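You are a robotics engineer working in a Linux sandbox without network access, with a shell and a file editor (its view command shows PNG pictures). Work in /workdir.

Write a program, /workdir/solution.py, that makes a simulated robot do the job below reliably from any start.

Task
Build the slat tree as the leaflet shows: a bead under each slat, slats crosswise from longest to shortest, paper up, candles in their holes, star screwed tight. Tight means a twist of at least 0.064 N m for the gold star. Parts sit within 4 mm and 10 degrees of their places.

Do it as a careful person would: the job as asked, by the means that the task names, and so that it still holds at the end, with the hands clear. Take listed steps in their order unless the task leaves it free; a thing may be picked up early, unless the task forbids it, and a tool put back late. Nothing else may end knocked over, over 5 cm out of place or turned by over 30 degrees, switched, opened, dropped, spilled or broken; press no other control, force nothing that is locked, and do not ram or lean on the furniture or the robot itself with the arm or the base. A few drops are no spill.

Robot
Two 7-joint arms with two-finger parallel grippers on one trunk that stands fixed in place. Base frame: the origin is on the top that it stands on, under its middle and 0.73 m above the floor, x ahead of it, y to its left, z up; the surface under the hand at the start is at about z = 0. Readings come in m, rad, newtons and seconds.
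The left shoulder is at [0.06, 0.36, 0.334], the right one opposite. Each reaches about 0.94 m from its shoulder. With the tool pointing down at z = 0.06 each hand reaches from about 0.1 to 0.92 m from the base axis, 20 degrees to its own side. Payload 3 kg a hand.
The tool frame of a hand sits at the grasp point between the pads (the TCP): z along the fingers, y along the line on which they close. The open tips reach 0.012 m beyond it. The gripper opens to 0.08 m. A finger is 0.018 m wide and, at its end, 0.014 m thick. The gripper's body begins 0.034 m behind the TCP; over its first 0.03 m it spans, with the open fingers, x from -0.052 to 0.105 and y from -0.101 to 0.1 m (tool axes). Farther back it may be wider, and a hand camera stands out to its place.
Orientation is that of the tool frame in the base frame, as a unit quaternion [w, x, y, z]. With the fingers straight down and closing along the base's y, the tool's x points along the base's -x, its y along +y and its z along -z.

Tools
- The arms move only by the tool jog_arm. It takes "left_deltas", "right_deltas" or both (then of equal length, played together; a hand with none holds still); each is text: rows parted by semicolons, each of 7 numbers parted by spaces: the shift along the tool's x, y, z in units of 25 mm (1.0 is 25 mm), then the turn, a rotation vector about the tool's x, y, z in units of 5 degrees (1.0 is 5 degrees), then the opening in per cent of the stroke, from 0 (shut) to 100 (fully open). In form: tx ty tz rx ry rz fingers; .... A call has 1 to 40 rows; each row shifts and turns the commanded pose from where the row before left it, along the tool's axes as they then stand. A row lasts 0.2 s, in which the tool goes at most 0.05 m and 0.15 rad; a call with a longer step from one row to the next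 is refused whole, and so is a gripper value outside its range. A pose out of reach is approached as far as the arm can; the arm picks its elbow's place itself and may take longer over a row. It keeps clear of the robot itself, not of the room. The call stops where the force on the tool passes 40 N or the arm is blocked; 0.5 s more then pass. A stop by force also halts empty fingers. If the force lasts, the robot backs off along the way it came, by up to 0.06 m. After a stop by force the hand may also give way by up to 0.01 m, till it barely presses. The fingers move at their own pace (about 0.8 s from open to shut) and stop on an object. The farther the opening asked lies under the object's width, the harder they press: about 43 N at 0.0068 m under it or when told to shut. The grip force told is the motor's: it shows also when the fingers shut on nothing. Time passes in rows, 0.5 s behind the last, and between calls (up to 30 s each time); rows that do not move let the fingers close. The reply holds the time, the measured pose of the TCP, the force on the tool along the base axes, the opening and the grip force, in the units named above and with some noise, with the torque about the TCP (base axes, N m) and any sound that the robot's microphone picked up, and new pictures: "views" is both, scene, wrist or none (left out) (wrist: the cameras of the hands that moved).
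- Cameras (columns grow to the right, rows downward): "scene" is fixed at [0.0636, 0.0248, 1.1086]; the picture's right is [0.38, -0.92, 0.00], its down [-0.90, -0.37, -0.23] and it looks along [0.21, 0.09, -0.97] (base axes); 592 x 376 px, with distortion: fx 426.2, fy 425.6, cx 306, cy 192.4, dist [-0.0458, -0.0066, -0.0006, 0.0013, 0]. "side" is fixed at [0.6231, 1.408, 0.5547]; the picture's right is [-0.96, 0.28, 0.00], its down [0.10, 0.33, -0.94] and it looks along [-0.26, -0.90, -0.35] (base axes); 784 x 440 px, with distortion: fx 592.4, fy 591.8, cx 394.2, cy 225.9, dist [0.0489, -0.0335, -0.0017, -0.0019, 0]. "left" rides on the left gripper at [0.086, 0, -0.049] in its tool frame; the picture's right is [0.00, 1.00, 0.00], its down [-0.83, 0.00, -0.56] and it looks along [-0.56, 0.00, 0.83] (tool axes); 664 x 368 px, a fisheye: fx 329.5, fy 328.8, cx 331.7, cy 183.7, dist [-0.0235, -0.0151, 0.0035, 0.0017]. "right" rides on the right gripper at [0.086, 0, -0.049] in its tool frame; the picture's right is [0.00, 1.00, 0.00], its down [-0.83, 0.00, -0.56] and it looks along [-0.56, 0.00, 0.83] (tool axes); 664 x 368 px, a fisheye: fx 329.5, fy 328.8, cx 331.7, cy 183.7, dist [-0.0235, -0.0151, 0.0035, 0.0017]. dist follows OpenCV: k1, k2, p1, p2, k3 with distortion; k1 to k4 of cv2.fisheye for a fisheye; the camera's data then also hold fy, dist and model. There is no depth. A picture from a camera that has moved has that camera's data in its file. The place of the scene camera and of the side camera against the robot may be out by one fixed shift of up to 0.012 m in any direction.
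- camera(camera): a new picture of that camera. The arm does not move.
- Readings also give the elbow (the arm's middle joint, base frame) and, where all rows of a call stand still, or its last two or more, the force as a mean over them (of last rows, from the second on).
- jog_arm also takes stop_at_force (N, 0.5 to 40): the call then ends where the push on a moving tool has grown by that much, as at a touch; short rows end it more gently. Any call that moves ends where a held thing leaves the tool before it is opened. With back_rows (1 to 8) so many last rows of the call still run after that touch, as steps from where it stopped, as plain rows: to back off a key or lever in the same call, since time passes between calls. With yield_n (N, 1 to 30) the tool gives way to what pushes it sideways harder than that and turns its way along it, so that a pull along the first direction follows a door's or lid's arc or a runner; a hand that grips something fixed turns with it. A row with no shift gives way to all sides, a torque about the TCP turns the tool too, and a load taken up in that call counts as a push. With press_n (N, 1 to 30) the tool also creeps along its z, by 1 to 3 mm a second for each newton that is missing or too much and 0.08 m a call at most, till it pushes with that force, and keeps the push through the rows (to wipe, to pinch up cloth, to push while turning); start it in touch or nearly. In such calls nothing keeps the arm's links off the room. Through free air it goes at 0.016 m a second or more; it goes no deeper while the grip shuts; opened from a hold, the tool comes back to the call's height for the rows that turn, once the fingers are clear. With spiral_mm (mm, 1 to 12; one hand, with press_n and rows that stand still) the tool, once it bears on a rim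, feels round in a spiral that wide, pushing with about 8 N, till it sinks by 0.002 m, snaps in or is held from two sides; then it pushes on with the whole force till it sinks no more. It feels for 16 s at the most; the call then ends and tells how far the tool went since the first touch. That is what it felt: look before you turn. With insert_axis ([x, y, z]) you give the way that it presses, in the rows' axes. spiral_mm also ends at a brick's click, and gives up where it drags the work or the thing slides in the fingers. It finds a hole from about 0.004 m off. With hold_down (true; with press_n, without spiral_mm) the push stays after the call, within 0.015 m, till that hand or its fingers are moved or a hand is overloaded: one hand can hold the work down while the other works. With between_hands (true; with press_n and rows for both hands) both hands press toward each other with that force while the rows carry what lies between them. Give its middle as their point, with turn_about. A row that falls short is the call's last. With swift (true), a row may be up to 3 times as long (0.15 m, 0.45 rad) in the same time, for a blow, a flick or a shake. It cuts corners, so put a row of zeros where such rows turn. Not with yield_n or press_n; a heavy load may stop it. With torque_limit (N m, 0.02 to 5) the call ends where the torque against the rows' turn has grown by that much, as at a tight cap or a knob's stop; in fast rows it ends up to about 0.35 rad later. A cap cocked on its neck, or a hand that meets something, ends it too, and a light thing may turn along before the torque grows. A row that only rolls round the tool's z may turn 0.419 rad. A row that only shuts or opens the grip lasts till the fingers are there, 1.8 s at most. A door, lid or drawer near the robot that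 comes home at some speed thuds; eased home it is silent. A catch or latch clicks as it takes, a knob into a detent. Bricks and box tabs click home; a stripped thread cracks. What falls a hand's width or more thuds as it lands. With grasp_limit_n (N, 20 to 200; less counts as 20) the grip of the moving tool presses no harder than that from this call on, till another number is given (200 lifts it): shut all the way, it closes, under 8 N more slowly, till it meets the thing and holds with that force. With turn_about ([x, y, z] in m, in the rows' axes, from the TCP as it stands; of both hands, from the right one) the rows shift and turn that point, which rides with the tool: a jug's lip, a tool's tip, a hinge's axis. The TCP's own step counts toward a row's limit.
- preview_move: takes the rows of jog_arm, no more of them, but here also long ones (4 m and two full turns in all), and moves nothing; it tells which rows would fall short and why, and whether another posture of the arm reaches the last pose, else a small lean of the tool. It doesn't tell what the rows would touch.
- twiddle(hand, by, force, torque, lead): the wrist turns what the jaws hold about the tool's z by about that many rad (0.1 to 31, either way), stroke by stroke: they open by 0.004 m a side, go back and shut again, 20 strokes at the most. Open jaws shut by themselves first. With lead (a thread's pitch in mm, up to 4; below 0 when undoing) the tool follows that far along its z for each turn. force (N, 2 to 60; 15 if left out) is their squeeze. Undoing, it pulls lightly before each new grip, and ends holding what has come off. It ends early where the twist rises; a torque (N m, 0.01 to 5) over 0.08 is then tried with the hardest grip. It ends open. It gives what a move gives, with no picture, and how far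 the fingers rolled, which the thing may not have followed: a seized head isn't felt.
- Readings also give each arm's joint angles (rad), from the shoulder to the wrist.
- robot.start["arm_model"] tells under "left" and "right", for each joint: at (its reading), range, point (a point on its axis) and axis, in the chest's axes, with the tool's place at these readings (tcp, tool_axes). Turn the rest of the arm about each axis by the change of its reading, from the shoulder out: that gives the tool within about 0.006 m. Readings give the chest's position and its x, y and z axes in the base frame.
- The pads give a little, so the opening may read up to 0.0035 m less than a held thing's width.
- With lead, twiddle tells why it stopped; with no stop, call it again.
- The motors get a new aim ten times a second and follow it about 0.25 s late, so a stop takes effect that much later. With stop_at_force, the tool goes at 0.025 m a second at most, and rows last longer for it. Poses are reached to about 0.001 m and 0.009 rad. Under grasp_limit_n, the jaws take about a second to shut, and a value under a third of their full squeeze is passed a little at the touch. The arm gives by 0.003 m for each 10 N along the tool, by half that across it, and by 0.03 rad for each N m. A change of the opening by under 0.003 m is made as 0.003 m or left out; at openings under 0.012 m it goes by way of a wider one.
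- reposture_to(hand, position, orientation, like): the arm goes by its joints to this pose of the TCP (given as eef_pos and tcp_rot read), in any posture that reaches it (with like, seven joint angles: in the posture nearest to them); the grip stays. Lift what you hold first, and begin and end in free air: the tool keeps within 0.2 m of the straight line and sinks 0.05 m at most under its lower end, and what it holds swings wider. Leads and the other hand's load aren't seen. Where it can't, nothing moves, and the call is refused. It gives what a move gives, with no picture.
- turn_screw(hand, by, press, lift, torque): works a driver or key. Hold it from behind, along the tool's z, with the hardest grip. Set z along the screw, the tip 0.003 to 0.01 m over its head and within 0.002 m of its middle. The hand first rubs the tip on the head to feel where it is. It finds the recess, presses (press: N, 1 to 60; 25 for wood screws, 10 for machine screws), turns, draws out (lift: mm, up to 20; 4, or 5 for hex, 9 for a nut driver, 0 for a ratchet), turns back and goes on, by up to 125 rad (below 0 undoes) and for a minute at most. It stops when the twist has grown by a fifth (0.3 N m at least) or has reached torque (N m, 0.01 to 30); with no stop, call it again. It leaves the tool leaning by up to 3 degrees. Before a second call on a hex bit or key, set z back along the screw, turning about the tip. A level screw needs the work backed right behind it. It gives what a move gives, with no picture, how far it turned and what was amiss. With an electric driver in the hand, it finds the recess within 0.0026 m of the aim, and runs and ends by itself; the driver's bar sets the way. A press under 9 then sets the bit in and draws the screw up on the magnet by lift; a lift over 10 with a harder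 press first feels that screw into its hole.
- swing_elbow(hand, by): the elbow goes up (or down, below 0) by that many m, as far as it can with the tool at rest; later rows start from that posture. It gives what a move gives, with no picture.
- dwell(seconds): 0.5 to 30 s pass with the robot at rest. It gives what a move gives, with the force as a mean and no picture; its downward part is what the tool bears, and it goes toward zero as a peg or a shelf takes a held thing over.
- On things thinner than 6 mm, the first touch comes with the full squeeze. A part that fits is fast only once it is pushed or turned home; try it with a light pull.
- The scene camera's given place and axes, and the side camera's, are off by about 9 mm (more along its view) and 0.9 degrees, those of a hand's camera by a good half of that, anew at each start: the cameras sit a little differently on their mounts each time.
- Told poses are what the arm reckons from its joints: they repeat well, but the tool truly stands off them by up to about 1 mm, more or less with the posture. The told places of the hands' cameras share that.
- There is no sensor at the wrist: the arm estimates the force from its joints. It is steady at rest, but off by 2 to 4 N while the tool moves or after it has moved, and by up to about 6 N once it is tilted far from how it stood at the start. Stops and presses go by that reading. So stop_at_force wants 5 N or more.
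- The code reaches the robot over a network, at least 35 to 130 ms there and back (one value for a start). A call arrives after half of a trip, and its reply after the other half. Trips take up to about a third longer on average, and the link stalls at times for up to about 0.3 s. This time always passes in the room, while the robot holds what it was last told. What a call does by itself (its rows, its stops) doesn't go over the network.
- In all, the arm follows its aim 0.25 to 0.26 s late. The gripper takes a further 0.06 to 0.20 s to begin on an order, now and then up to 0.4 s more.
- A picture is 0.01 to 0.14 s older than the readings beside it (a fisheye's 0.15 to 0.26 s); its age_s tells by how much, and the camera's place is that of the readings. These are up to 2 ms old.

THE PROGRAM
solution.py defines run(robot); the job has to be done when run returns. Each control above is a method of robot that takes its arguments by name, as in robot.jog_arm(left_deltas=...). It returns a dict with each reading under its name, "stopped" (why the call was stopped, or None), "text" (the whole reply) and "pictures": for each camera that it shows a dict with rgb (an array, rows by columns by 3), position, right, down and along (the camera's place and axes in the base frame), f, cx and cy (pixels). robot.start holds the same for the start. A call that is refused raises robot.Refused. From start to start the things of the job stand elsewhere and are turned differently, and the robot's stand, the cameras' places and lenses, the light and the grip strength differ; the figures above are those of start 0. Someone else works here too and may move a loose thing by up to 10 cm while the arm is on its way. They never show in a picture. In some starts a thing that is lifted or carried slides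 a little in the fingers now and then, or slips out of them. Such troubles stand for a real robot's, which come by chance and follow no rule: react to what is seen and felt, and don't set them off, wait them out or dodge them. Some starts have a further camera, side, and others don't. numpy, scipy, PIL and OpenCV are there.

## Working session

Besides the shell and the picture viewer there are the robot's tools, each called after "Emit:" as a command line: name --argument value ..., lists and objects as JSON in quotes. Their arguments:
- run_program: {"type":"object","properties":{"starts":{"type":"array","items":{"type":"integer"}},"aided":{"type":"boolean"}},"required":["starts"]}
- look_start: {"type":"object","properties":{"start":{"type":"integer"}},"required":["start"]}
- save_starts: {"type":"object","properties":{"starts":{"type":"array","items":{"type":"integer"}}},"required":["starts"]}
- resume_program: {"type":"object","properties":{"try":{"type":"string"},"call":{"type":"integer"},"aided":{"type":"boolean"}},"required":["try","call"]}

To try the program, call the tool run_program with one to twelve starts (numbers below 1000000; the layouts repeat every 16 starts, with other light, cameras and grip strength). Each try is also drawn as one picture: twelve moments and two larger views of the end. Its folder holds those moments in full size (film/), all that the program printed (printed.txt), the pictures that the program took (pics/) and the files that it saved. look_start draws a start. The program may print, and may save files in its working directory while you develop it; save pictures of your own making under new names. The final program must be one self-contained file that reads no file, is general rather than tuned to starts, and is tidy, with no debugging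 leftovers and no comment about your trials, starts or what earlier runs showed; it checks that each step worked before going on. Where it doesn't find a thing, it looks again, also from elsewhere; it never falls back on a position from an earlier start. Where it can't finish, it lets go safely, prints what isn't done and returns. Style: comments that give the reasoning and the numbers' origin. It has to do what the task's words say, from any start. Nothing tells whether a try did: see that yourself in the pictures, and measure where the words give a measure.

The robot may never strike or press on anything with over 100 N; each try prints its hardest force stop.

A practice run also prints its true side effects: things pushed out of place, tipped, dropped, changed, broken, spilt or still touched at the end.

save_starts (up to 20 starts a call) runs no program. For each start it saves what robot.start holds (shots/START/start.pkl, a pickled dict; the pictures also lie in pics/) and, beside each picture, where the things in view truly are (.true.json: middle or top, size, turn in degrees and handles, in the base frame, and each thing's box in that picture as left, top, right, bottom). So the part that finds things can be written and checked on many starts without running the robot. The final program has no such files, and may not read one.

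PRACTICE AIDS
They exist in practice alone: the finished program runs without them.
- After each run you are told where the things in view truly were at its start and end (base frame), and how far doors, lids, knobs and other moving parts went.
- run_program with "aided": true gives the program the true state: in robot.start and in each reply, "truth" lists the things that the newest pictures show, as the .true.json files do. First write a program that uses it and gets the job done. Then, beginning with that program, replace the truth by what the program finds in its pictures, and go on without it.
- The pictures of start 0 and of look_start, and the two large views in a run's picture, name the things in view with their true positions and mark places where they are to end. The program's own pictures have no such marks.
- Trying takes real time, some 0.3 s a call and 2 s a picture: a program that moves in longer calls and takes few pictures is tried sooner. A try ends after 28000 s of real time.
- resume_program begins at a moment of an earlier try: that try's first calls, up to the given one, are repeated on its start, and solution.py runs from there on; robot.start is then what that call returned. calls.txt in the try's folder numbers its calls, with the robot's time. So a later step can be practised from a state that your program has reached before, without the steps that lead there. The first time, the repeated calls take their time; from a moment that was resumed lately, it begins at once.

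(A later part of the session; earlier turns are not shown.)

```bash
cd /workdir && cat src/60_scene.py
```

```text
# ---------------------------------------------------------------------------------------------
# Where things are
# ---------------------------------------------------------------------------------------------

MOUNTS = leeway(6, 6, 0.5, 0.5)  # the data sheet's play of a hand camera on its mount
SEATED = leeway(1, 0.7, 1, 3)  # a part's play on the rod


def pinched(tool):
    """The play of a thing between the pads."""
    return leeway((4, 0.5), 3, (3, 10), 2, tool)


class Scene:
    """The robot's latest readings and what is known of the things. A thing without a pose is missing."""

    def __init__(self, robot):
        self.robot, self.readings = robot, robot.start
        self.hands = [Hand(name, self) for name in ("left", "right")]
        self.leaflet, self.foot, self.rack, self.star = Leaflet(), Foot(), Rack(), Star()
        self.beads, self.candles = [Bead() for _ in range(6)], [Candle() for _ in range(6)]
        self.slats = [Slat(length) for length in SLAT_LENGTHS]
        self.everything = [self.foot, self.rack, *self.slats, *self.beads, self.star, *self.candles]
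        self.stack = []  # the beads and slats on the rod, from the bottom up
        self.lit = {}  # the candle in each hole, by (slat, the hole's x)
        self.calibrated = False

    def call(self, method, **arguments):
        self.readings = getattr(self.robot, method)(**arguments)
        return self.readings["stopped"]

    def holder(self, thing):
        return next((hand for hand in self.hands if hand.load is thing), None)

    def known(self):
        return [thing for thing in (self.leaflet, *self.everything) if thing.pose is not None]

    def missing(self):
        return [thing for thing in self.everything if thing.pose is None]

    def star_is_on(self):
        return self.star.pose is not None and self.on_rod(self.star, Foot.stud - 0.001)

    def on_rod(self, thing, below):
        local = inv(self.foot.pose) @ thing.pose
        return bool(norm(local[:2, 3]) < 0.004 and local[2, 3] < below)

    def tree(self):
        parts = [self.foot, *self.stack, *self.lit.values(), *[self.star] * self.star_is_on()]
        return [part for part in parts if not self.holder(part)]

    def spare(self, things):
        """Those that are found and not yet on the tree; first what a hand holds, then the nearest to the tree."""
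        things = [thing for thing in things if thing.pose is not None and thing not in self.tree()]
        return sorted(things, key=lambda thing: (not self.holder(thing), norm(thing.place - self.foot.place)))

    def seat(self, level):
        """The place of the stack's part number `level`. The longest slat lies left to right, as the leaflet shows."""
        height = Foot.top + 0.0268 * (level // 2) + (0.0209 if level % 2 else 0.0074)
        return self.foot.pose @ shift(z=height) @ turn("z", 90 + 90 * (level // 2))

    def holes(self):
        return [(slat, x) for slat in self.slats for x in slat.sockets]

    def ground(self):
        return moved(self.leaflet.pose, Leaflet.ground)

    def obstacles(self, skip=()):
        things = [thing for thing in self.known() if thing not in skip and not self.holder(thing)]
        return POLE + moved(self.leaflet.pose, Leaflet.room) + [box for thing in things for box in thing.body()]

    # ----- things in pictures -----

    def confirm(self, thing, views, spread, reach=10):
        """Fits a thing near where it should be. If it doesn't show there, its pose stays as it was."""
        before = thing.pose
        fit([([thing], spread)], views, self.known(), reach)
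        found = match([thing], views, self.known())
        if found.share < thing.sure - 0.1 or found.seen < 0.1:
            thing.pose = before
        return thing.pose is not before

    def arrange(self):
        """Sets the tree's parts where its build puts them. Only a slat's turn within its play, and the star, are free."""
        before = self.foot.pose
        self.foot.pose = shift(*before[:2, 3], BOARD) @ turn("z", heading(before))
        if self.star in self.tree():
            self.star.pose = self.foot.pose @ inv(before) @ self.star.pose
        for level, part in enumerate(self.stack):
            part.pose = pose(self.seat(level)[:3, 3]) @ turn("z", heading(part.pose))
        for (slat, x), candle in self.lit.items():
            candle.pose = slat.pose @ shift(x)

    def fit_tree(self, views, groups=(), mounts=(), tilt=0.3):
        """Fits the tree as these pictures show it, arm errors and all; each slat with its candles has a little play."""
        self.arrange()
        parts = self.tree()
        before = [part.pose for part in parts]
        slats = [([slat, *(candle for hole, candle in self.lit.items() if hole[0] is slat)], leeway(0.25, 0.2, tilt, 2))
                 for slat in self.stack[1::2]]
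        fit([(parts, leeway(4, 0.7, 0.1, 1)), *slats, *groups], views, self.known(), reach=10, mounts=mounts)
        if match(parts, views, self.known()).share < 0.6:
            for part, T in zip(parts, before):
                part.pose = T
            raise Trouble("the tree isn't where it was")

    def choose(self, thing, seeds, views, spread, least=None):
        """Takes the seed from which the thing fits best without lying in something else, if it fits well."""
        best, winner = least or thing.sure, None
        for thing.pose in seeds:
            fit([([thing], spread)], views, self.known())
            found = match([thing], views, self.known())
            if found.share > best and found.seen > min(0.5, 0.15 * len(views)) and not self.overlaps(thing):
                best, winner = found.share, thing.pose
                if best > thing.sure + 0.1:
                    break
        thing.pose = winner
        return winner is not None

    def overlaps(self, thing):
        """By more than the solids' coarseness. The rod goes through things, and candles stand in their holes."""
        skip = [thing, self.foot, self.rack, *self.slats * isinstance(thing, Candle), *self.candles * (thing is self.rack)]
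        if thing in (self.leaflet, self.foot):
            return False
        return solid_gaps(thing.pose[None], thing.solid, self.obstacles(skip) + self.ground())[0] < -0.006

    def settle(self, thing, views):
        """What lies nearly flat on board or table is taken to lie flat, which makes its place surer."""
        for ground, rest in itertools.product((BOARD, 0), thing.rests):
            normal = thing.pose[:3, :3] @ rest[2, :3]
            if angle(normal, UP) < thing.flat and abs(thing.place[2] - ground - rest[2, 3]) < 0.002:
                thing.pose = pose((*thing.place[:2], ground + rest[2, 3]), pointing(UP, normal)[:3, :3].T @ thing.pose[:3, :3])
                fit([([thing], STANDING)], views, self.known(), reach=3)
                return STANDING
        return LEANING

    def search(self, thing, views):
        """Poses on board and table where something of the thing's colour and footprint shows."""
        solid = self.obstacles([thing])
        for rest in thing.rests:
            height = BOARD + carry(rest, thing.outlines[0].points)[:, 2].mean()
            for T in Plan(views, self.leaflet, thing.colour, height, solid).search(thing, rest, 6):
                yield shift(z=BOARD) @ T

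    def find_again(self, thing, views):
        """A loose thing, near where it lay or else anywhere in these pictures."""
        if not self.choose(thing, itertools.chain([thing.pose], self.search(thing, views)), views, leeway(20, 2, 6, 30)):
            raise Trouble(f"the {thing.name} isn't where it was")
        self.settle(thing, views)

    def find_held(self, hand, views):
        """How a thing sits in the fingers now: it may have slid along the pads, or swung between them."""
        thing, tool = hand.load, hand.pose
        slips = [np.eye(4), *(turn("y", swing) for swing in (12, -12, 25, -25)),
                 *(shift(x / 1000, 0, z / 1000) for x in (0, 8, -8, 16, -16) for z in (0, 6))]
        if not self.choose(thing, (tool @ slip @ hand.grip for slip in slips), views, pinched(tool), thing.sure - 0.08):
            thing.pose = tool @ hand.grip
            return False
        hand.grip = inv(tool) @ thing.pose
        return True

    def find_foot(self, views):
        """If someone has moved the tree, its parts have gone along. The rod's square repeats every 90 degrees."""
        if self.foot.pose is None:
            before, parts = np.eye(4), []
        else:
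            before, parts = self.foot.pose, self.tree()[1:]
            with contextlib.suppress(Trouble):
                return self.fit_tree(views)
        local = [inv(before) @ part.pose for part in parts]
        for thing in (self.foot, *parts):
            thing.pose = None
        best, winner = 0.5, before if parts else None
        for seed, yaw in itertools.product(list(self.search(self.foot, views))[:3], range(-80, 100, 20) if parts else (0, 30, -30)):
            self.foot.pose = seed @ turn("z", heading(before) + yaw)
            for part, T in zip(parts, local):
                part.pose = self.foot.pose @ T
            fit([([self.foot, *parts], STANDING)], views, self.known())
            share = match([self.foot, *parts], views, self.known()).share
            if share > best + 0.01:
                best, winner = share, self.foot.pose
        self.foot.pose = winner
        for part, T in zip(parts, local):
            part.pose = winner @ T
        if best == 0.5:
            raise Trouble("the tree's foot isn't to be seen")

    def other_places(self, thing):
        """Where a missing thing may be apart from the ground: on the rod, or in a hole."""
        if isinstance(thing, Candle):
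            racked = [] if self.rack.pose is None else [self.rack.pose @ shift(x, 0, 0.0005) for x in Rack.sockets]
            return racked + [slat.pose @ shift(x) for slat, x in self.holes() if slat in self.stack]
        if thing is self.star and len(self.stack) == 12:
            return [self.foot.pose @ shift(z=z) @ turn("z", yaw) for z in (0.2, 0.205) for yaw in range(0, 180, 20)]
        if thing in self.next_parts():
            seat = self.seat(len(self.stack))
            return [shift(z=z) @ seat for z in np.arange(0, BOARD + Foot.stud + 0.01 - seat[2, 3], 0.012)]
        return []

    def next_parts(self):
        level = len(self.stack)
        return [] if level == 12 else [self.slats[level // 2]] if level % 2 else self.beads

    def review(self, views):
        """Checks each thing that isn't held or locked on the rod, and searches for those that are missing."""
        self.find_foot(views)
        free = [thing for thing in self.everything[1:] if thing not in self.stack and not self.holder(thing)]
        spreads = {thing: STANDING if thing is self.rack else UPRIGHT if thing in self.candles else LEANING for thing in free}
        for thing in free:
            if thing.pose is not None:
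                self.choose(thing, [thing.pose], views, spreads[thing])
        for thing in free:
            if thing.pose is None and not self.choose(thing, self.other_places(thing), views, UPRIGHT):
                self.choose(thing, self.search(thing, views), views, STANDING if thing is self.rack else LEANING)
        groups = [([thing], self.settle(thing, views)) for thing in self.spare(free) if thing not in (self.rack, *self.candles)]
        if not self.calibrated:
            self.calibrated = True
            groups.append(([self.foot], STANDING))
            fit(groups, views, self.known(), reach=4, mounts=[(hand.camera, MOUNTS) for hand in self.hands])
            self.review(views + [view for hand in self.hands for view in self.calibrate_closely(hand, groups)])
        self.take_stock()

    def take_stock(self):
        """Counts as placed what is within the task's 4 mm and 10 degrees of its place."""
        seat = self.seat(len(self.stack))
        for part in self.spare(self.next_parts()):
            turned = 0 if isinstance(part, Bead) else abs(wrap(heading(part.pose) - heading(seat), 180))
            if norm(part.place - seat[:3, 3]) < 0.004 and max(angle(part.pose[:3, 2], UP), turned) < 10 and not self.holder(part):
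                self.stack.append(part)
                break
        candles = [candle for candle in self.candles if candle.pose is not None and not self.holder(candle)]
        self.lit = {(slat, x): candle for (slat, x), candle in itertools.product(self.holes(), candles) if slat in self.stack
                    and norm(candle.place - carry(slat.pose, (x, 0, 0))) < 0.003 and angle(candle.pose[:3, 2], UP) < 10}

    # ----- looking around -----

    def find_leaflet(self):
        """From high up, above the tallest thing. The leaflet tells where board and walls are."""
        for hand in self.hands:
            hand.move(shift(0.42, hand.pose[1, 3], 0.42) @ downward(), step=0.04)
        shifts = np.array(list(itertools.product(np.arange(-0.12, 0.14, 0.008), np.arange(-0.3, 0.3, 0.008), [0])))
        views, seeds = [], []
        for x, y in ((0.33, 0.3), (0.4, 0.16), (0.3, 0.42)):
            for hand in self.hands:
                hand.move(shift(x, hand.side * y, 0.42) @ downward(), step=0.04)
                views.append(hand.look())
            for view in views[-2:]:
                self.leaflet.pose = shift(0.5, view.pose[1, 3], BOARD)
                sweep(self.leaflet, view, shifts)
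                fit([([self.leaflet], STANDING)], [view])
                seeds.append((match([self.leaflet], [view]), self.leaflet.pose))
            found, self.leaflet.pose = max(seeds, key=lambda seed: seed[0].share * seed[0].seen)
            if found.share > 0.4 and found.seen > 0.5:
                return views
        self.leaflet.pose = None
        raise Trouble("the leaflet isn't to be seen")

    def calibrate(self, views):
        """A first fit of the cameras' mounts, on the leaflet; and their colour casts, by the board's middle colour."""
        fit([([self.leaflet], STANDING)], views, reach=24, mounts=[(hand.camera, MOUNTS) for hand in self.hands])
        board = carry(self.leaflet.pose, list(itertools.product(np.arange(-0.33, 0, 0.02), np.arange(-0.42, 0.42, 0.02), [0])))
        for hand in self.hands:
            seen = [(view, view.project(board)) for view in views if view.camera is hand.camera]
            colours = np.concatenate([view.read(pixels)[view.shows(pixels)] for view, pixels in seen])
            hand.camera.tint[:] *= np.median(colours / colours[:, 1:2], axis=0)

    def calibrate_closely(self, hand, groups):
        """Over the rod only the wrist rolls: the arm's own errors stay the same, and near and far things both show."""
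        tools = np.array([pose(self.foot.place + 0.245 * UP) @ downward(yaw) for yaw in range(0, 360, 90)])
        over = next(hand.reaches(tools, np.zeros(4), hand.front(), np.zeros(3), self.obstacles()), None)
        middle, views = (hand.arm.low[6] + hand.arm.high[6]) / 2, []
        hand.other.park()
        for roll in (-2.1, 0, 2.1) if over else ():
            if hand.travel(np.r_[over.posture[:6], middle + roll]):
                views.append(hand.look())
        if len(views) == 3:
            fit(groups, views, self.known(), reach=5, mounts=[(hand.camera, leeway(1.5, 1.5, 0.3, 0.3))])
        return views

    def survey(self):
        """Each hand looks at its half of the board from four sides; then, for what is missing, from elsewhere."""
        views = self.find_leaflet() if self.leaflet.pose is None else []
        rounds = ([(-0.2, 0.2, 0.42, *side) for side in ((0, 30), (80, 10), (160, 20), (-80, 25))],
                  [(-0.4, 0.1, 0.4, 0, 40), (-0.4, 0.45, 0.4, 0, 30), (0, 0.42, 0.38, 40, 20), (-0.17, 0.08, 0.36, 90, -10)])
        for looks in rounds:
            for hand in self.hands:
                hand.other.park()
                for x, y, distance, yaw, lean in looks:
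                    views.append(hand.look_at(carry(self.leaflet.pose, (x, hand.side * y, 0)), distance, hand.side * yaw, lean))
            views = [view for view in views if view]
            if not self.calibrated:
                self.calibrate(views)
            self.review(views)
            if not self.missing():
                return
```

```bash
cd /workdir && cat src/70_fetch.py src/80_job.py
```

```text
# ---------------------------------------------------------------------------------------------
# Getting a thing into the hand that can put it in its place
# ---------------------------------------------------------------------------------------------

Errand = collections.namedtuple("Errand", "seat rise")  # where a thing is let go, and from how far above it comes
Way = collections.namedtuple("Way", "cost hand grasp pick")


class Fetcher:
    def __init__(self, scene):
        self.scene = scene

    def picks(self, hand, thing, grasps, solid):
        """Ways to take a thing where it lies: from above, or else along the fingers, from under something."""
        for width, group in itertools.groupby(grasps, key=lambda grasp: grasp.width):
            group, tried = list(group), set()
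            tools, costs = thing.pose @ np.array([grasp.tool for grasp in group]), np.array([grasp.cost for grasp in group])
            closing = tools[:, :3, 1]
            rises = 0.06 * np.r_[unit(UP - closing * closing[:, 2:]), -tools[:, :3, 2]]
            for pick in hand.reaches(np.r_[tools, tools], np.r_[costs, costs + 4], fingers(width + SPARE), rises, solid):
                if pick.index not in tried:
                    tried.add(pick.index)
                    yield Way(pick.cost, hand, group[pick.index % len(group)], pick)

    def put(self, hand, thing, grasp, errand):
        tools = errand.seat @ thing.twins @ grasp.tool
        return next(hand.reaches(tools, np.zeros(len(tools)), fingers(grasp.width + SPARE), errand.rise * UP,
                                 self.scene.obstacles([thing])), None)

    def best_way(self, thing, errand=None, solid=None):
        """The best way to take the thing that also serves for the errand; failing that, the best to take it at all."""
        solid = self.scene.obstacles([thing]) if solid is None else solid
        grasps, ways = list(thing.grasps()), []
        for hand in self.scene.hands if errand else ():
            for way in itertools.islice(self.picks(hand, thing, [g for g in grasps if thing.serves(g.tool)], solid), 20):
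                put = self.put(hand, thing, way.grasp, errand)
                if put:
                    ways.append(way._replace(cost=way.cost + put.cost))
                    break
        ways = ways or [way for hand in self.scene.hands for way in itertools.islice(self.picks(hand, thing, grasps, solid), 1)]
        return min(ways, key=lambda way: way.cost, default=None)

    def close_in(self, hand, thing, grasp, pick):
        """From above the grasp down to it, and shut. A stop within 3 mm of it is the board under the tips."""
        tool = thing.pose @ grasp.tool
        high = pose(pick.high[:3, 3] - pick.tool[:3, 3]) @ tool
        hand.move(high)
        hand.move(tool, stop_at_force=10)
        if apart(hand.pose, tool)[0] > 0.003 or not hand.take(thing, grasp):
            hand.move(high)
            raise Trouble(f"the fingers missed the {thing.name}")
        return high

    def pick_up(self, thing, errand=None):
        """Plans anew if the close look shows the thing elsewhere than planned for."""
        for _ in range(4):
            way = self.best_way(thing, errand)
            if way is None:
                self.unblock(thing)
                continue
            hand, planned = way.hand, thing.pose
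            hand.other.park()
            hand.set_fingers(way.grasp.width + SPARE)
            hand.go(way.pick.posture)
            self.scene.find_again(thing, [hand.look()])
            thing.pose = min(thing.pose @ thing.twins, key=lambda twin: apart(twin, planned)[1])
            distance, degrees = apart(planned, thing.pose)
            if distance < 0.004 and degrees < 8:
                hand.lift(self.close_in(hand, thing, way.grasp, way.pick))
                return hand
        raise Trouble(f"the {thing.name} can't be taken")

    def unblock(self, thing):
        """Lays aside a neighbour that keeps the fingers from the thing."""
        scene = self.scene
        neighbours = scene.spare([*scene.beads, *scene.slats, scene.star, *scene.candles])
        for other in sorted(neighbours, key=lambda other: solid_gaps(thing.pose[None], thing.solid, other.body(), far=0.1)[0])[:4]:
            if other is not thing and self.best_way(thing, solid=scene.obstacles([thing, other])) and self.best_way(other):
                return self.lay_aside(self.pick_up(other))
        raise Trouble(f"the {thing.name} is out of both hands' reach")

    def spot(self, hand, rests):
        """A way to lay what the hand holds on a free patch of the board, where the whole tree leaves room for a hand."""
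        scene, thing, grasp = self.scene, hand.load, inv(hand.grip)
        places = carry(scene.leaflet.pose, list(itertools.product(np.arange(-0.3, -0.04, 0.04), np.arange(-0.38, 0.4, 0.04), [0])))
        lying = [min(rest @ thing.twins, key=lambda T: (T @ grasp)[2, 2]) for rest in rests]
        seats = np.array([pose(place + height * UP) @ turn("z", yaw) @ T
                          for place in places for height in (0.001, 0.004) for yaw in range(0, 360, 45) for T in lying])
        outline = np.concatenate([outline.points for outline in thing.outlines])
        ends = np.array([carry(inv(scene.leaflet.pose) @ seat, outline) for seat in seats])
        solid = scene.obstacles() + drum(0.17, (0, 0.2), scene.foot.pose) + hand.arm.stand + hand.other.arm.stand
        seats = seats[(ends[..., 0].min(axis=1) > -0.34) & (np.abs(ends[..., 1]).max(axis=1) < 0.43)
                      & (solid_gaps(seats, thing.solid, solid) > 0.03)]
        costs = 3 * np.abs(seats[:, 1, 3]) + 300 * seats[:, 2, 3] + 3 * (1 + (seats @ grasp)[:, 2, 2])
        return next(hand.reaches(seats @ grasp, costs, fingers(hand.width + SPARE), 0.05 * UP, scene.obstacles()), None)

    def lay_aside(self, hand, spot=None):
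        spot = spot or self.spot(hand, hand.load.rests)
        if spot is None:
            raise Trouble(f"there is no room to lay the {hand.load.name} down")
        hand.other.park()
        hand.go(spot.posture)
        hand.move(spot.tool, stop_at_force=6)
        hand.release()
        hand.move(spot.high)

    def meeting(self, giver):
        """Postures in which the giver offers the thing, high over the board, and the other hand can take it."""
        scene, thing, taker = self.scene, giver.load, giver.other
        offers = list(itertools.product((0.36, 0.43, 0.3), (0, 0.1, -0.1), (0, 25, -25), (45, 30, 60, 90)))
        tools = np.array([shift(x, y, 0.38) @ downward(90 * taker.side + yaw, -lean) for x, y, yaw, lean in offers])
        costs = [abs(lean - 45) / 30 + 3 * abs(y) for _, y, _, lean in offers]
        grasps = [grasp for grasp in thing.grasps() if thing.serves(grasp.tool)]
        best, tried = None, set()
        for offer in giver.reaches(tools, costs, giver.front(), np.zeros(3), scene.obstacles()):
            if offer.index in tried or best and offer.cost > best[0] - 2:
                continue
            tried.add(offer.index)
            takes = offer.tool @ giver.grip @ np.array([grasp.tool for grasp in grasps])
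            solid = scene.obstacles() + moved(offer.tool, PALM + fingers(giver.width + SPARE))
            take = next(taker.reaches(takes, [grasp.cost for grasp in grasps], fingers(grasps[0].width + SPARE),
                                      -0.07 * takes[:, :3, 2], solid, offer.posture), None)
            if take and (best is None or offer.cost + take.cost < best[0]):
                best = (offer.cost + take.cost, offer, take, grasps[take.index])
        if best is None:
            raise Trouble(f"the hands can't pass the {thing.name} between them")
        return best[1:]

    def hand_over(self, giver):
        scene, thing, taker = self.scene, giver.load, giver.other
        offer, take, grasp = self.meeting(giver)
        taker.park()
        giver.go(offer.posture)
        taker.set_fingers(grasp.width + SPARE)
        taker.go(take.posture)
        if not scene.find_held(giver, [giver.look(), taker.look()]):
            self.lay_aside(giver)
            raise Trouble(f"the {thing.name} has shifted in the fingers")
        scene.confirm(thing, [taker.look()], leeway(1.5, 1.5, 0.5, 0.5), reach=5)  # the two arms differ by 1 to 2 mm
        self.close_in(taker, thing, grasp, take)
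        giver.release()
        giver.move(giver.pose @ shift(z=-0.08))
        giver.park()
        return taker

    def fetch(self, things, errand):
        """Brings one of the things over the errand's seat; returns the hand that holds it."""
        scene = self.scene
        spare = scene.spare(things)
        if not spare:
            raise Trouble(f"no {things[0].name} is to be seen")
        thing = spare[0]
        for hand in scene.hands:
            if hand.load and hand.load is not thing:
                self.lay_aside(hand)
        for _ in range(3):
            hand = scene.holder(thing) or self.pick_up(thing, errand)
            grasp = Grasp(0, inv(hand.grip), hand.width)
            put = thing.serves(grasp.tool) and self.put(hand, thing, grasp, errand)
            if put:
                hand.other.park()
                hand.go(put.posture)
                return hand
            spot = self.spot(hand, [rest for rest in thing.rests if rest[2, 2] > 0.9])
            if spot:
                self.lay_aside(hand, spot)
            else:
                self.hand_over(hand)
        raise Trouble(f"the {thing.name} can't be brought to its place")


# ---------------------------------------------------------------------------------------------
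# The job
# ---------------------------------------------------------------------------------------------

class Job(Fetcher):
    def __init__(self, scene):
        super().__init__(scene)
        self.tight, self.troubles = False, 0

    def undone(self):
        scene = self.scene
        return [text for text, left in ((f"{12 - len(scene.stack)} beads and slats aren't on the rod", len(scene.stack) < 12),
                                        (f"{6 - len(scene.lit)} candles aren't in their holes", len(scene.lit) < 6),
                                        ("the star isn't screwed tight", not self.tight)) if left]

    def step(self):
        """The next thing in the leaflet's order."""
        if len(self.scene.stack) < 12:
            self.make_room()
            self.thread()
        elif len(self.scene.lit) < 6:
            self.add_candle()
        else:
            self.add_star()

    def watch(self, hand, target):
        """A picture from the other hand, across this hand's line of sight, along which one camera judges depth poorly."""
        watcher, sight = hand.other, heading(hand.pose)
        around = drum(0.115, (-0.02, 0.2), pose(hand.pose[:3, 3]))
        for yaw in sorted((sight + 90, sight - 90), key=lambda yaw: abs(wrap(yaw + 90 * watcher.side))):
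            view = watcher.look_at(target, 0.26, yaw, -30, around)
            if view:
                return [view]
        return []

    def sight(self, hand, target, watched):
        """Measures the held thing and the tree in the same pictures, so that the arms' own errors drop out."""
        scene, thing, views = self.scene, hand.load, [hand.look()]
        if not scene.find_held(hand, views):
            self.lay_aside(hand)
            raise Trouble(f"the {thing.name} has shifted in the fingers")
        scene.fit_tree(views)
        for view in self.watch(hand, target) if watched else ():
            view.camera = Camera(view.camera.correction.copy(), view.camera.tint)
            scene.fit_tree([*views, view], [([thing], pinched(hand.pose))], [(view.camera, leeway(2, 2, 0.2, 0.2))])
            hand.grip = inv(hand.pose) @ thing.pose

    # ----- beads and slats -----

    def make_room(self):
        """Before a slat goes on: lays aside what the slats would bar the hands from, by the time its turn comes."""
        scene, level = self.scene, len(self.scene.stack)
        if level % 2 == 0 or any(hand.load for hand in scene.hands):
            return
        turns = [*enumerate(scene.spare(scene.beads), level // 2 + 1), *enumerate(scene.slats), (6, scene.star)]
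        for count, thing in turns:
            if thing in scene.spare([thing]) and count > level // 2 and norm(thing.place - scene.foot.place) < 0.25:
                slats = [box for i, slat in enumerate(scene.slats[:count]) for box in moved(scene.seat(2 * i + 1), slat.solid)]
                candles = [box for i, slat in enumerate(scene.slats) for x in slat.sockets if thing is scene.star
                           for box in moved(scene.seat(2 * i + 1) @ shift(x), Candle.solid)]
                tree = [(frame, half + 0.006) for frame, half in slats + candles]
                lifted = np.array([shift(z=z) @ thing.pose for z in np.arange(0, 0.08, 0.01)])
                if solid_gaps(lifted, thing.solid, tree).min() < 0 or not self.best_way(thing, solid=scene.obstacles([thing]) + tree):
                    self.lay_aside(self.pick_up(thing))

    def thread(self):
        """The rod's top meets the palm, so a part is let go some 3 cm down the rod, and slides the rest."""
        scene, level = self.scene, len(self.scene.stack)
        above = shift(z=max(BOARD + 0.18 - scene.seat(level)[2, 3], 0.003))
        hand = self.fetch(scene.next_parts(), Errand(above @ scene.seat(level), 0.05))
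        part, aside = hand.load, shift(y=0.045)  # a held slat would hide the rod
        hand.move(hand.pose @ aside)
        self.sight(hand, carry(scene.foot.pose, (0, 0, Foot.stud)), watched=self.troubles > 0)
        goal = above @ part.nearest(scene.seat(level)) @ inv(hand.grip)
        high = shift(z=0.05) @ goal
        hand.move(high)
        hand.move(goal, step=0.003, stop_at_force=6)
        if hand.pose[2, 3] - goal[2, 3] > 0.008:
            hand.move(high)
            raise Trouble(f"the {part.name} met the rod's end")
        hand.release()
        hand.move(high, high @ aside)
        part.pose = part.nearest(scene.seat(level))
        view = hand.look()
        scene.fit_tree([view])
        part.pose = part.nearest(scene.seat(level))
        if scene.confirm(part, [view], SEATED):
            scene.take_stock()
        if len(scene.stack) == level:
            part.pose = None
            raise Trouble(f"the {part.name} didn't slide down to its place")

    # ----- candles -----

    def add_candle(self):
        """A hole takes the candle from 1.4 mm off. A miss isn't felt, it only tips the slat; the picture shows it."""
        scene = self.scene
        slat, x = next(hole for hole in scene.holes() if hole not in scene.lit)
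        hand = self.fetch(scene.candles, Errand(slat.pose @ shift(x, 0, 0.001), 0.025))
        candle, high = hand.load, hand.pose

        def aim(height):
            return candle.nearest(pose(carry(slat.pose, (x, 0, height))) @ turn("z", heading(candle.pose))) @ inv(hand.grip)

        self.sight(hand, candle.place, watched=False)
        for attempt in range(4):
            hand.move(aim(0.013))
            self.sight(hand, candle.place, watched=attempt + self.troubles > 0)
            hand.move(aim(0.009), aim(0.001), step=0.003, stop_at_force=6)
            view = hand.look()
            fit([([slat], leeway(1, 1, (1, 3), 1, slat.pose))], [view], scene.known(), reach=16)
            if (inv(slat.pose) @ candle.pose)[2, 3] < 0.0035:
                break
            hand.move(shift(z=0.012) @ hand.pose)
            scene.arrange()
        else:
            raise Trouble("the candle doesn't go into its hole")
        hand.release()
        hand.move(shift(z=high[2, 3] - hand.pose[2, 3]) @ hand.pose)
        view = hand.look()
        scene.fit_tree([view])
        candle.pose = slat.pose @ shift(x)
        if scene.confirm(candle, [view], leeway(0.7, 2, 3, 1)):
            scene.take_stock()
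        if (slat, x) not in scene.lit:
            candle.pose = None
            raise Trouble("the candle doesn't stand in its hole")

    # ----- the star -----

    def star_height(self):
        return (inv(self.scene.foot.pose) @ self.scene.star.pose)[2, 3]

    def set_star_on(self):
        """The bore takes the stud from 1 mm off, and then sinks 2.5 mm to the thread; else the hub stops on the stud."""
        scene, star = self.scene, self.scene.star
        hand = self.fetch([star], Errand(scene.foot.pose @ shift(z=Foot.stud + 0.002), 0.03))
        hand.spin(-90 - hand.roll, star.place)

        def aim(height):
            return pose(carry(scene.foot.pose, (0, 0, Foot.stud + height))) @ turn("z", heading(star.pose)) @ inv(hand.grip)

        for _ in range(5):
            hand.move(aim(0.012))
            self.sight(hand, aim(0)[:3, 3] - 0.04 * UP, watched=True)
            hand.move(aim(0.008), aim(0.003), step=0.005)
            hand.move(aim(-0.005), step=0.001, stop_at_force=5)
            if self.star_height() < Foot.stud - 0.0014:
                return hand
        hand.move(aim(0.03))
        raise Trouble("the star doesn't go onto the stud")

    def turn_home(self, hand, axis):
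        """One stroke in slow steps; tells whether the star has come to its seat, which is a hard stop.

        The loose foot must not turn along: pressed with 15 N it holds over 0.3 N m, so the wrist stops at 0.2.
        """
        while hand.roll < 85:
            if hand.spin(min(25, 90 - hand.roll), axis, rate=2, press_n=15, torque_limit=0.2):
                if hand.spin(6, axis, rate=1, press_n=15, torque_limit=0.2):
                    return True
        return False

    def add_star(self):
        """Half turns, since the plate is the same after one. Two pictures from opposite sides show how each went."""
        scene, star = self.scene, self.scene.star
        hand = self.set_star_on()
        grasp, axis = Grasp(0, min(star.grasps(), key=lambda g: apart(g.tool, inv(hand.grip))[1]).tool, 0.01), star.place
        hand.other.park()
        for _ in range(24):
            if self.star_height() > Foot.shoulder + 0.001:
                hand.spin(90 - hand.roll, axis, press_n=6)
            else:
                self.tight = self.turn_home(hand, axis)
            hand.release(spare=0.056)
            views = [hand.look()]
            if self.tight:
                break
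            hand.spin(-180, axis)
            views.append(hand.look())
            star.pose = pose(carry(scene.foot.pose, (0, 0, self.star_height()))) @ turn("z", heading(star.pose))
            scene.fit_tree(views, [([star], leeway(0.3, 2, 0.5, 5))])
            axis = star.place
            upright = pose(axis) @ turn("z", heading(star.pose))
            hand.move(min(upright @ star.twins @ grasp.tool, key=lambda tool: apart(tool, hand.pose)[1]))
            if not hand.take(star, grasp._replace(tool=min(star.twins @ grasp.tool, key=lambda T: apart(star.pose @ T, hand.pose)[1]))):
                raise Trouble("the fingers missed the star")
        hand.move(shift(z=0.05) @ hand.pose)


def run(robot):
    scene = Scene(robot)
    job, unsure = Job(scene), True
    while job.undone() and job.troubles < 6:
        try:
            if unsure:
                scene.survey()
                unsure = False
            else:
                job.step()
                job.troubles = 0
        except (Trouble, robot.Refused) as trouble:
            print(f"Looking again: {trouble}")
            job.troubles, unsure = job.troubles + 1, True
    for hand in scene.hands:
        with contextlib.suppress(Trouble, robot.Refused):
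            if hand.load:
                job.lay_aside(hand)
            hand.park()
    print("Not done: " + "; ".join(job.undone()) if job.undone() else "The tree is built.")
```

```bash
cd /workdir && cat tmp/dev.py tmp/v.py tmp/ed.py tmp/show.py tmp/p1.py; ls runs | tail -8; ls runs/028_start51 | head -50
```

```text
# ===== dev wrapper =====
import pickle, time, traceback, os
np.set_printoptions(precision=1, suppress=True, linewidth=220)
D = dict(n=0, pend=[], t0=time.time(), truth=None, ck={})
def log(*a): print(*a, file=open('log.txt', 'a'))
def dump_state(sc, job=None):
    E = [sc.leaflet] + sc.everything; ix = lambda t: next(i for i, e in enumerate(E) if e is t)
    return dict(poses=[None if t.pose is None else t.pose.copy() for t in E], stack=[ix(t) for t in sc.stack], lit=[(ix(s), x, ix(c)) for (s, x), c in sc.lit.items()],
                cal=sc.calibrated, readings={k: v for k, v in sc.readings.items() if k not in ('pictures', 'text')},
                hands=[(h.opening, ix(h.load) if h.load else None, h.grip, h.width, h.camera.correction.copy(), h.camera.tint.copy()) for h in sc.hands],
                job={k: v for k, v in vars(job).items() if k != 'scene'} if job else {})
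def load_state(sc, st):
    E = [sc.leaflet] + sc.everything
    for t, p in zip(E, st['poses']): t.pose = None if p is None else p.copy()
    sc.stack = [E[i] for i in st['stack']]; sc.lit = {(E[s], x): E[c] for s, x, c in st['lit']}; sc.calibrated = st['cal']; sc.readings = st['readings']
    for h, (o, l, g, w, c, t) in zip(sc.hands, st['hands']):
        h.opening, h.load, h.grip, h.width = o, None if l is None else E[l], g, w; h.camera.correction[:] = c; h.camera.tint[:] = t
def flush():
    for rec, view in D['pend']:
        rec.update(after=dump_state(D['sc']), correction=view.camera.correction.copy(), blockers=view.blockers)
        pickle.dump(rec, open('v%04d.pkl' % rec['n'], 'wb'))
    D['pend'] = []
class Proxy:
    def __init__(s, r): s.r = r; s.start = r.start; s.Refused = r.Refused
    def __getattr__(s, m):
        def f(**k):
            flush(); D['n'] += 1
            try: r = getattr(s.r, m)(**k)
            except s.r.Refused as e: log('   #%d %s REFUSED %s' % (D['n'], m, str(e)[:150])); raise
            if m == 'camera': D['truth'] = r.get('truth'); log('   #%d camera %s' % (D['n'], k['camera']))
            elif m != 'dwell':
                h = k.get('hand') or ('left' if 'left_deltas' in k else 'right')
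                log('   #%d %s %s t=%.0f' % (D['n'], m[:4], h[0], r['clock']), np.array(r[h + '_eef_pos']) * 1000, 'F', np.array(r[h + '_force']), 'Tz %.2f' % r[h + '_wrist_torque'][2], 'gap %.1f' % (r[h + '_finger_gap'] * 1000),
                    *['%s=%s' % (a[:5], b) for a, b in k.items() if a in ('stop_at_force', 'press_n', 'torque_limit')], ('STOP ' + r['stopped'][:110]) if r['stopped'] else '', r.get('heard') or '')
            return r
        return f
def err(t):
    if not D['truth'] or t.pose is None: return ''
    key = t.name.split()[-1]; c = carry(t.pose, (0, 0, .0245 if key == 'candle' else 0))
    L = [x for x in D['truth'] if key in x['name'] and (key != 'slat' or abs(x['size'][0] - t.length) < .005)]
    if not L: return ''
    x = min(L, key=lambda x: norm(c - x['centre']))
    return 'ERR %s tilt %.0f/%s' % ((c - x['centre']) * 1000, angle(t.pose[:3, 2], UP), x['tilt']) + (' yaw %.1f' % wrap(heading(t.pose) - x['yaw'], 180) if key == 'slat' else '')
def wrapm(cls, name, after=None, before=None):
    g = getattr(cls, name)
    def f(s, *a, **k):
        if before: before(s, *a, **k)
        t = time.time(); r = g(s, *a, **k)
        if after: after(s, r, time.time() - t, *a, **k)
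        return r
    setattr(cls, name, f)
_match = match
def match(*a, **k):
    r = _match(*a, **k); D['m'] = D.get('m', []) + [r]; return r
def shares(): m, D['m'] = D.get('m', []), []; return ' '.join('%.2f/%.2f' % x for x in m[:8]) + ('..%d' % len(m) if len(m) > 8 else '')
def told(s, r, dt, thing, *a, **k): log('     fit', thing.name, r, shares(), '' if thing.pose is None else '%s h%.1f' % (thing.place * 1000, heading(thing.pose)), err(thing))
wrapm(Scene, 'choose', told, lambda *a, **k: shares()); wrapm(Scene, 'confirm', told, lambda *a, **k: shares())
def viewed(h, view, dt, p):
    q = {k: v for k, v in p.items() if k != 'rgb'}
    D['pend'].append((dict(n=D['n'], hand=h.name, pic=q, png=cv2.imencode('.png', p['rgb'][:, :, ::-1])[1], before=dump_state(h.scene), truth=D['truth']), view))
wrapm(Hand, 'view', viewed)
wrapm(Fetcher, 'best_way', lambda s, r, dt, thing, *a, **k: log('     way', thing.name, '%.1fs' % dt, r and '%s cost %.1f grasp %.1f lean %.0f yaw %.0f' % (r.hand.name, r.cost, r.grasp.cost, angle(-r.pick.tool[:3, 2], UP), heading(r.pick.tool @ turn('z', 180)))))
for _n in ('lay_aside', 'hand_over', 'unblock'): wrapm(Fetcher, _n, before=lambda s, *a, _n=_n, **k: log('  ==', _n))
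wrapm(Scene, 'survey', lambda s, r, dt: log('  surveyed %.0fs missing' % dt, [t.name for t in s.missing()], len(s.stack), len(s.lit)))
def stepped(job):
    D['ck'][D['n']] = dump_state(job.scene, job); pickle.dump(D['ck'], open('ck.pkl', 'wb'))
    log('STEP', len(job.scene.stack), len(job.scene.lit), 'call', D['n'], 't=%.0f' % job.scene.readings['clock'], 'real %.0f cpu %.0f' % (time.time() - D['t0'], time.process_time()))
    if len(job.scene.stack) + len(job.scene.lit) >= STOP: raise SystemExit
wrapm(Job, 'step', before=stepped)
def treed(s, r, dt, views, *a, **k):
    h = next((h for h in s.hands if h.load), None); x = ''
    if h: x = 'held-rod(tool) %s grip %s' % (h.pose[:3, :3].T @ ((h.load.place - carry(s.foot.pose, (0, 0, .2))) * [1000, 1000, 0]), (inv(h.pose) @ h.load.pose)[:3, 3] * 1000)
    if s.star_is_on(): x += ' star %s' % ((inv(s.foot.pose) @ s.star.pose)[:3, 3] * 1000) + ' h%.0f' % heading(s.star.pose)
    log('     tree', len(views), shares(), s.foot.place * 1000, 'h%.1f tilt %.2f' % (heading(s.foot.pose), angle(s.foot.pose[:3, 2], UP)), x)
wrapm(Scene, 'fit_tree', treed, lambda *a, **k: shares())
wrapm(Hand, 'move', lambda h, r, dt, *g, **k: g and log('       off', (h.pose[:3, 3] - g[-1][:3, 3]) * 1000, '%.1f' % apart(h.pose, g[-1])[1], 'roll %.0f' % h.roll))
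def camlog(s, *a, **k): log('     cams', *[np.r_[h.camera.correction[:3, 3] * 1000, np.degrees(rotvec(h.camera.correction)) * 10] for h in s.hands], s.foot.place * 1000)
wrapm(Scene, 'calibrate_closely', camlog, camlog)
_sight = Job.sight
Job.sight = lambda s, hand, target, watched: _sight(s, hand, target, watched or WATCH)
WATCH = os.path.exists('/workdir/tmp/WATCH')
_ti = Trouble.__init__
Trouble.__init__ = lambda s, m: (log('  TROUBLE', m), _ti(s, m))[1]
_si = Scene.__init__
def _sinit(s, robot):
    _si(s, robot); D['sc'] = s
    if RESUME:
        st = pickle.load(open('/workdir/runs/%s/ck.pkl' % RESUME[0], 'rb'))[RESUME[1]]; load_state(s, st); D['n'] = RESUME[1]
        def skip(*a): del s.survey
        s.survey = skip
Scene.__init__ = _sinit
_run = run
def run(robot):
    if 'arm_model' not in robot.start: robot.start.update({k: v for k, v in pickle.load(open('/workdir/shots/0/start.pkl', 'rb')).items() if k != 'pictures'})
    try: _run(Proxy(robot))
    except SystemExit: pass
    except Exception: log(traceback.format_exc()); print('CRASH', traceback.format_exc()[-600:])
    flush(); log('END real %.0f cpu %.0f calls %d' % (time.time() - D['t0'], time.process_time(), D['n']))
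import glob,pickle,json,time,sys
exec(''.join(open(f).read() for f in sorted(glob.glob('/workdir/src/*.py'))))
np.set_printoptions(precision=2,suppress=True,linewidth=200)
class FakeRobot:
    class Refused(Exception): pass
    def __init__(s,layout=0): s.start=pickle.load(open('/workdir/shots/%d/start.pkl'%layout,'rb'))
_p=FakeRobot().start
MOUNT=inv(pose(_p['left_eef_pos'],Rotation.from_quat(np.roll(_p['left_tcp_rot'],-1)).as_matrix()))@pose(_p['pictures']['left']['position'],Rotation.from_matrix(np.array([_p['pictures']['left'][k] for k in('right','down','along')]).T).as_matrix())
def loadview(sc,f,gap=.08):
    d=pickle.load(open(f,'rb')); (k,p),=d['pictures'].items(); h=sc.hands[k=='right']
    C=pose(p['position'],Rotation.from_matrix(np.array([p['right'],p['down'],p['along']]).T).as_matrix())
    T=C@inv(MOUNT); r={}
    for hh,TT,q in ((h,T,h.arm.postures(T[None])[0][0,0]),(h.other,h.other.arm.tools(h.other.rest[None])[0],h.other.rest)):
        r.update({hh.name+'_eef_pos':TT[:3,3],hh.name+'_tcp_rot':np.roll(Rotation.from_matrix(TT[:3,:3]).as_quat(),1),hh.name+'_finger_gap':gap,hh.name+'_joint angles':q})
    sc.readings=r; v=h.view(p); v.rgb=p['rgb']; v.d=d; v.name=f.split('/')[-1][:-4]; v.hand=h; return v
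def draw(view,things,others=(),z=2,crop=None):
    im=cv2.resize(view.rgb[:,:,::-1],None,fx=z,fy=z,interpolation=cv2.INTER_CUBIC); P=[]
    for t in things:
        m=marks(t,view,others); o=edges(m,view,4); ok=np.abs(o)<1.2+.0005*norm(m.slopes,axis=1); P+=list(m.pixels)
        for p,g in zip(m.pixels,ok): cv2.circle(im,tuple(((p+.5)*z*16-8).astype(int)),16,(255,255,0) if g else (255,0,255),-1,cv2.LINE_AA,4)
    if crop:
        c=(np.min(P,0)+np.max(P,0))/2*z if P else np.array([300,200])*z; im=cv2.getRectSubPix(im,crop,tuple(map(float,c)))
    cv2.putText(im,view.name,(5,15),0,.5,(0,255,255)); return im
def sheet(ims,cols,out='/workdir/tmp/a.png'):
    while len(ims)%cols: ims.append(0*ims[0])
    cv2.imwrite(out,np.vstack([np.hstack(ims[i:i+cols]) for i in range(0,len(ims),cols)]))
def truth(layout):
    seen={}
    for f in glob.glob(f'/workdir/shots/{layout}/pics/*.true.json'):
        for t in json.load(open(f))['things']: seen[(t['name'],tuple(t.get('centre',t.get('top',[]))))]=t
    return list(seen.values())
NAMES={'longest':0,'extra long':1,'long':2,'medium':3,'short':4,'shortest':5}
def truethings(layout):
    B,S,C=[],[],[]
    for t in truth(layout):
        c=np.array(t['centre']); n=t['name']
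        if 'bead' in n: x=Bead(pose(c)); B.append(x)
        elif 'slat' in n: x=Slat(t['size'][0],pose(c)@turn('z',t['yaw'])); S.append(x)
        elif 'candle' in n: x=Candle(pose(c-[0,0,.0245])); C.append(x)
        x.true=t
    return B,sorted(S,key=lambda s:-s.length),sorted(C,key=lambda s:-s.place[1])
def survey(s):
    sc=Scene(FakeRobot(s%16)); return sc,{n:loadview(sc,f'/workdir/runs/026_start{s}/{n}.pkl') for n in 'L0 R0 L1 L2 L3 L4 R1 R2 R3 R4'.split()}
def cams(sc): return ' '.join(str(np.r_[h.camera.correction[:3,3]*1000,np.degrees(rotvec(h.camera.correction))]) for h in sc.hands)
def residuals(t,views,others,reach=4):
    R=[]
    for v in views:
        m=marks(t,v,others); o=edges(m,v,reach); P=carry(inv(t.pose),m.points); n=unit(m.slopes)@t.pose[:3,:3]
        R.append(np.c_[P*1000,n,o,o/norm(m.slopes,axis=1)*1000,m.weights.sum(1)>1])
    return np.concatenate(R)
def rep(name,R,**sel):
    print(name,*['| %s n%d f%.2f %.2fpx %.2fmm sd%.2f'%(k,m.sum(),np.isfinite(R[m,6]).mean(),np.nanmedian(R[m,6]),np.nanmedian(R[m,7]),1.48*np.nanmedian(np.abs(R[m,6]-np.nanmedian(R[m,6])))) for k,m in sel.items() if m.sum()>3])
def close(f,gap=.044):
    sc=Scene(FakeRobot(0)); w=pickle.load(open('/workdir/tmp/W.pkl','rb'))[0]
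    for h,c in zip(sc.hands,w['cal']): h.camera.correction[:]=c
    v=loadview(sc,f'/workdir/runs/{f[:3]}_start0/{f[4:]}.pkl',gap); T=[]
    for n,p in v.d.get('things',[]):
        T.append(Slat(int(n.split()[0])/1000,p) if 'slat' in n else dict(bead=Bead,foot=Foot,rack=Rack,candle=Candle,star=Star)[n](p))
    return v,T
def rect(v,T,xs,ys,z,res=.0001):
    x,y=np.meshgrid(np.arange(*xs,res),np.arange(*ys,res)); return np.uint8(np.clip(v.read(v.project(carry(T,np.dstack([x,y,0*x+z]))))*150,0,255))[:,:,::-1].copy()
def tune(build,x0,cases,rounds=6,reach=4):
    """cases: (thing, leeway, views, others). joint GN on dims (mm) + poses"""
    x=np.array(x0,float); base=[c[0].pose.copy() for c in cases]
    for it in range(rounds):
        rows=[];miss=[];n=len(x)+6*len(cases); prior=np.zeros(n); pr=np.zeros(n); pr[:len(x)]=1/1.5**2; prior[:len(x)]=x-x0
        for i,(t,lw,views,oth) in enumerate(cases):
            sl=slice(len(x)+6*i,len(x)+6*i+6); pr[sl]=1/np.diag(lw)**2; prior[sl]=np.r_[t.place-base[i][:3,3],rotvec(t.pose@inv(base[i]))]
            for v in views:
                t.outlines=build(*x/1000); m=marks(t,v,oth); o=edges(m,v,reach if it>1 else 2*reach); g=np.isfinite(o)
                if g.sum()<3: continue
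                J=np.zeros((len(o),n)); J[:,sl]=np.c_[m.slopes,np.cross(m.points-t.place,m.slopes)]
                for k in range(len(x)):
                    y=x.copy(); y[k]+=.02; t.outlines=build(*y/1000); m2=marks(t,v,oth)
                    if not len(m2.pixels): continue
                    j=norm(m.pixels[:,None]-m2.pixels,axis=2).argmin(1); d=((m2.pixels[j]-m.pixels)*m.normals).sum(1); J[:,k]=np.where(norm(m2.pixels[j]-m.pixels,axis=1)<.4,d/.02,0)
                rows.append(J[g]); miss.append(o[g])
        J=np.concatenate(rows); r=np.concatenate(miss); step=np.zeros(n)
        for s in (4,2,1,1):
            Wt=J.T/(1+((r-J@step)/s)**2)**2; H=Wt@J+np.diag(pr); step=np.linalg.solve(H,Wt@r-pr*prior)
        x+=step[:len(x)]
        for i,(t,*_) in enumerate(cases): P=pose(t.place); t.pose=P@twist(step[len(x)+6*i:][:6])@inv(P)@t.pose; t.outlines=build(*x/1000)
    print(x,'+-',np.sqrt(np.diag(inv(H))[:len(x)]),'mad %.2f'%np.median(abs(r))); 
    for c,b in zip(cases,base): print('   ',c[2][0].name,(c[0].place-b[:3,3])*1000,'%.1f'%apart(c[0].pose,b)[1],'%.2f'%match([c[0]],c[2],c[3]).share)
    return x
_dev=open('/workdir/tmp/dev.py').read(); exec(_dev[_dev.index('def dump_state'):_dev.index('def flush')])
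def rec(run,n,when='after',sc=None):
    """recorded view -> scene, view"""
    d=pickle.load(open(glob.glob('/workdir/runs/%s*/v%04d.pkl'%(run,n))[0],'rb')); own=sc is None; sc=sc or Scene(FakeRobot(0))
    if own: load_state(sc,d[when])
    p=dict(d['pic'],rgb=cv2.imdecode(d['png'],1)[:,:,::-1].copy()); h=sc.hands[d['hand']=='right']
    v=View(p,h.camera,d['blockers']); v.rgb=p['rgb']; v.name='%s/%d'%(run,n); v.hand=h; v.d=d; v.truth=d['truth']; return sc,v
def recs(run): return sorted(int(f[-8:-4]) for f in glob.glob('/workdir/runs/%s*/v*.pkl'%run))
def tru(v,t):
    key=t.name.split()[-1]; c=carry(t.pose,(0,0,.0245 if key=='candle' else 0))
    L=[x for x in v.truth if key in x['name'] and (key!='slat' or abs(x['size'][0]-t.length)<.005)]
    x=min(L,key=lambda x:norm(c-x['centre'])); return c-x['centre'],x
def ckpt(run,n):
    sc=Scene(FakeRobot(0)); load_state(sc,pickle.load(open(glob.glob('/workdir/runs/%s*/ck.pkl'%run)[0],'rb'))[n]); return sc
def sub(f,a,b):
    import glob
    f=glob.glob('/workdir/src/%s*'%f)[0] if len(f)==2 else f
    s=open(f).read(); assert s.count(a)==1,(f,s.count(a),a); open(f,'w').write(s.replace(a,b))
def between(f,a,z,b):
    import glob
    f=glob.glob('/workdir/src/%s*'%f)[0] if len(f)==2 else f
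    s=open(f).read(); assert s.count(a)==1,(f,s.count(a),a); i=s.index(a); j=s.index(z,i+1) if z else len(s); open(f,'w').write(s[:i]+b+s[j:])
# show.py run n n n ... : overlays (after fits)
exec(open('/workdir/tmp/v.py').read())
ims=[]
for n in sys.argv[2:]:
    sc,v=rec(sys.argv[1],int(n.strip('b')),'before' if 'b' in n else 'after'); ims.append(draw(v,sc.known()[1:],sc.known(),z=1.5 if len(sys.argv)>3 else 2))
sheet(ims,2 if len(ims)>1 else 1)
# offline planning test on surveyed layouts
exec(open('/workdir/tmp/v.py').read())
import os
for s in [int(a) for a in sys.argv[1:]]:
    sc,V=survey(s); f='tmp/S%d.pkl'%s; E=[sc.leaflet]+sc.everything
    if not os.path.exists(f):
        views=list(V.values()); shifts = np.array(list(itertools.product(np.arange(-0.12, 0.14, 0.008), np.arange(-0.3, 0.3, 0.008), [0])))
        sc.leaflet.pose = shift(0.5, views[0].pose[1, 3], BOARD); sweep(sc.leaflet, views[0], shifts); fit([([sc.leaflet], STANDING)], views[:1])
        sc.calibrate(views); sc.review(views); pickle.dump([t.pose for t in E],open(f,'wb'))
    for t,p in zip(E,pickle.load(open(f,'rb'))): t.pose=p
    job=Job(sc); out=[]
    def show(thing,errand):
        t=time.time(); w=job.best_way(thing,errand); ok=w and errand and job.put(w.hand,thing,w.grasp,errand)
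        out.append('%s:%s%s(%.0fs)'%(thing.name[:3],w and '%s%.1f/%.1f'%(w.hand.name[0],w.cost,w.grasp.cost),'' if ok else '!',time.time()-t)); return w
    for level in range(12):
        part=sc.spare(sc.next_parts())[0]; above=shift(z=max(BOARD + 0.18 - sc.seat(level)[2, 3], 0.003))
        show(part,Errand(above@sc.seat(level),.05)); part.pose=sc.seat(level); sc.stack.append(part)
    for slat,x in sc.holes():
        c=sc.spare(sc.candles)[0]; show(c,Errand(slat.pose@shift(x,0,.001),.025)); c.pose=slat.pose@shift(x); sc.lit[slat,x]=c
    w=show(sc.star,None)
    print(s,*out)
    if w:
        h=w.hand; h.load,h.grip,h.width=sc.star,inv(w.grasp.tool),.022; sc.readings[h.name+'_finger_gap']=.021; t=time.time(); o,tk,g=job.meeting(h); print('  meet %.1f %.1f'%(o.cost,tk.cost),o.tool[:3,3],'%.0fs'%(time.time()-t))
        t=time.time(); sp=job.spot(h,sc.star.rests); print('  spot',sp and sp.tool[:3,3],'%.0fs'%(time.time()-t))
026_start34
026_start51
026_start68
026_start85
027_start0
028_start0
028_start17
028_start51
calls.txt
film
film.png
log.txt
pics
printed.txt
solution.py
v0005.pkl
v0008.pkl
v0012.pkl
v0015.pkl
v0018.pkl
v0021.pkl
v0025.pkl
v0028.pkl
v0031.pkl
v0034.pkl
v0038.pkl
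v0041.pkl
v0044.pkl
v0047.pkl
v0051.pkl
v0054.pkl
v0057.pkl
v0060.pkl
v0064.pkl
v0067.pkl
v0070.pkl
v0073.pkl
v0077.pkl
v0080.pkl
v0083.pkl
v0086.pkl
```

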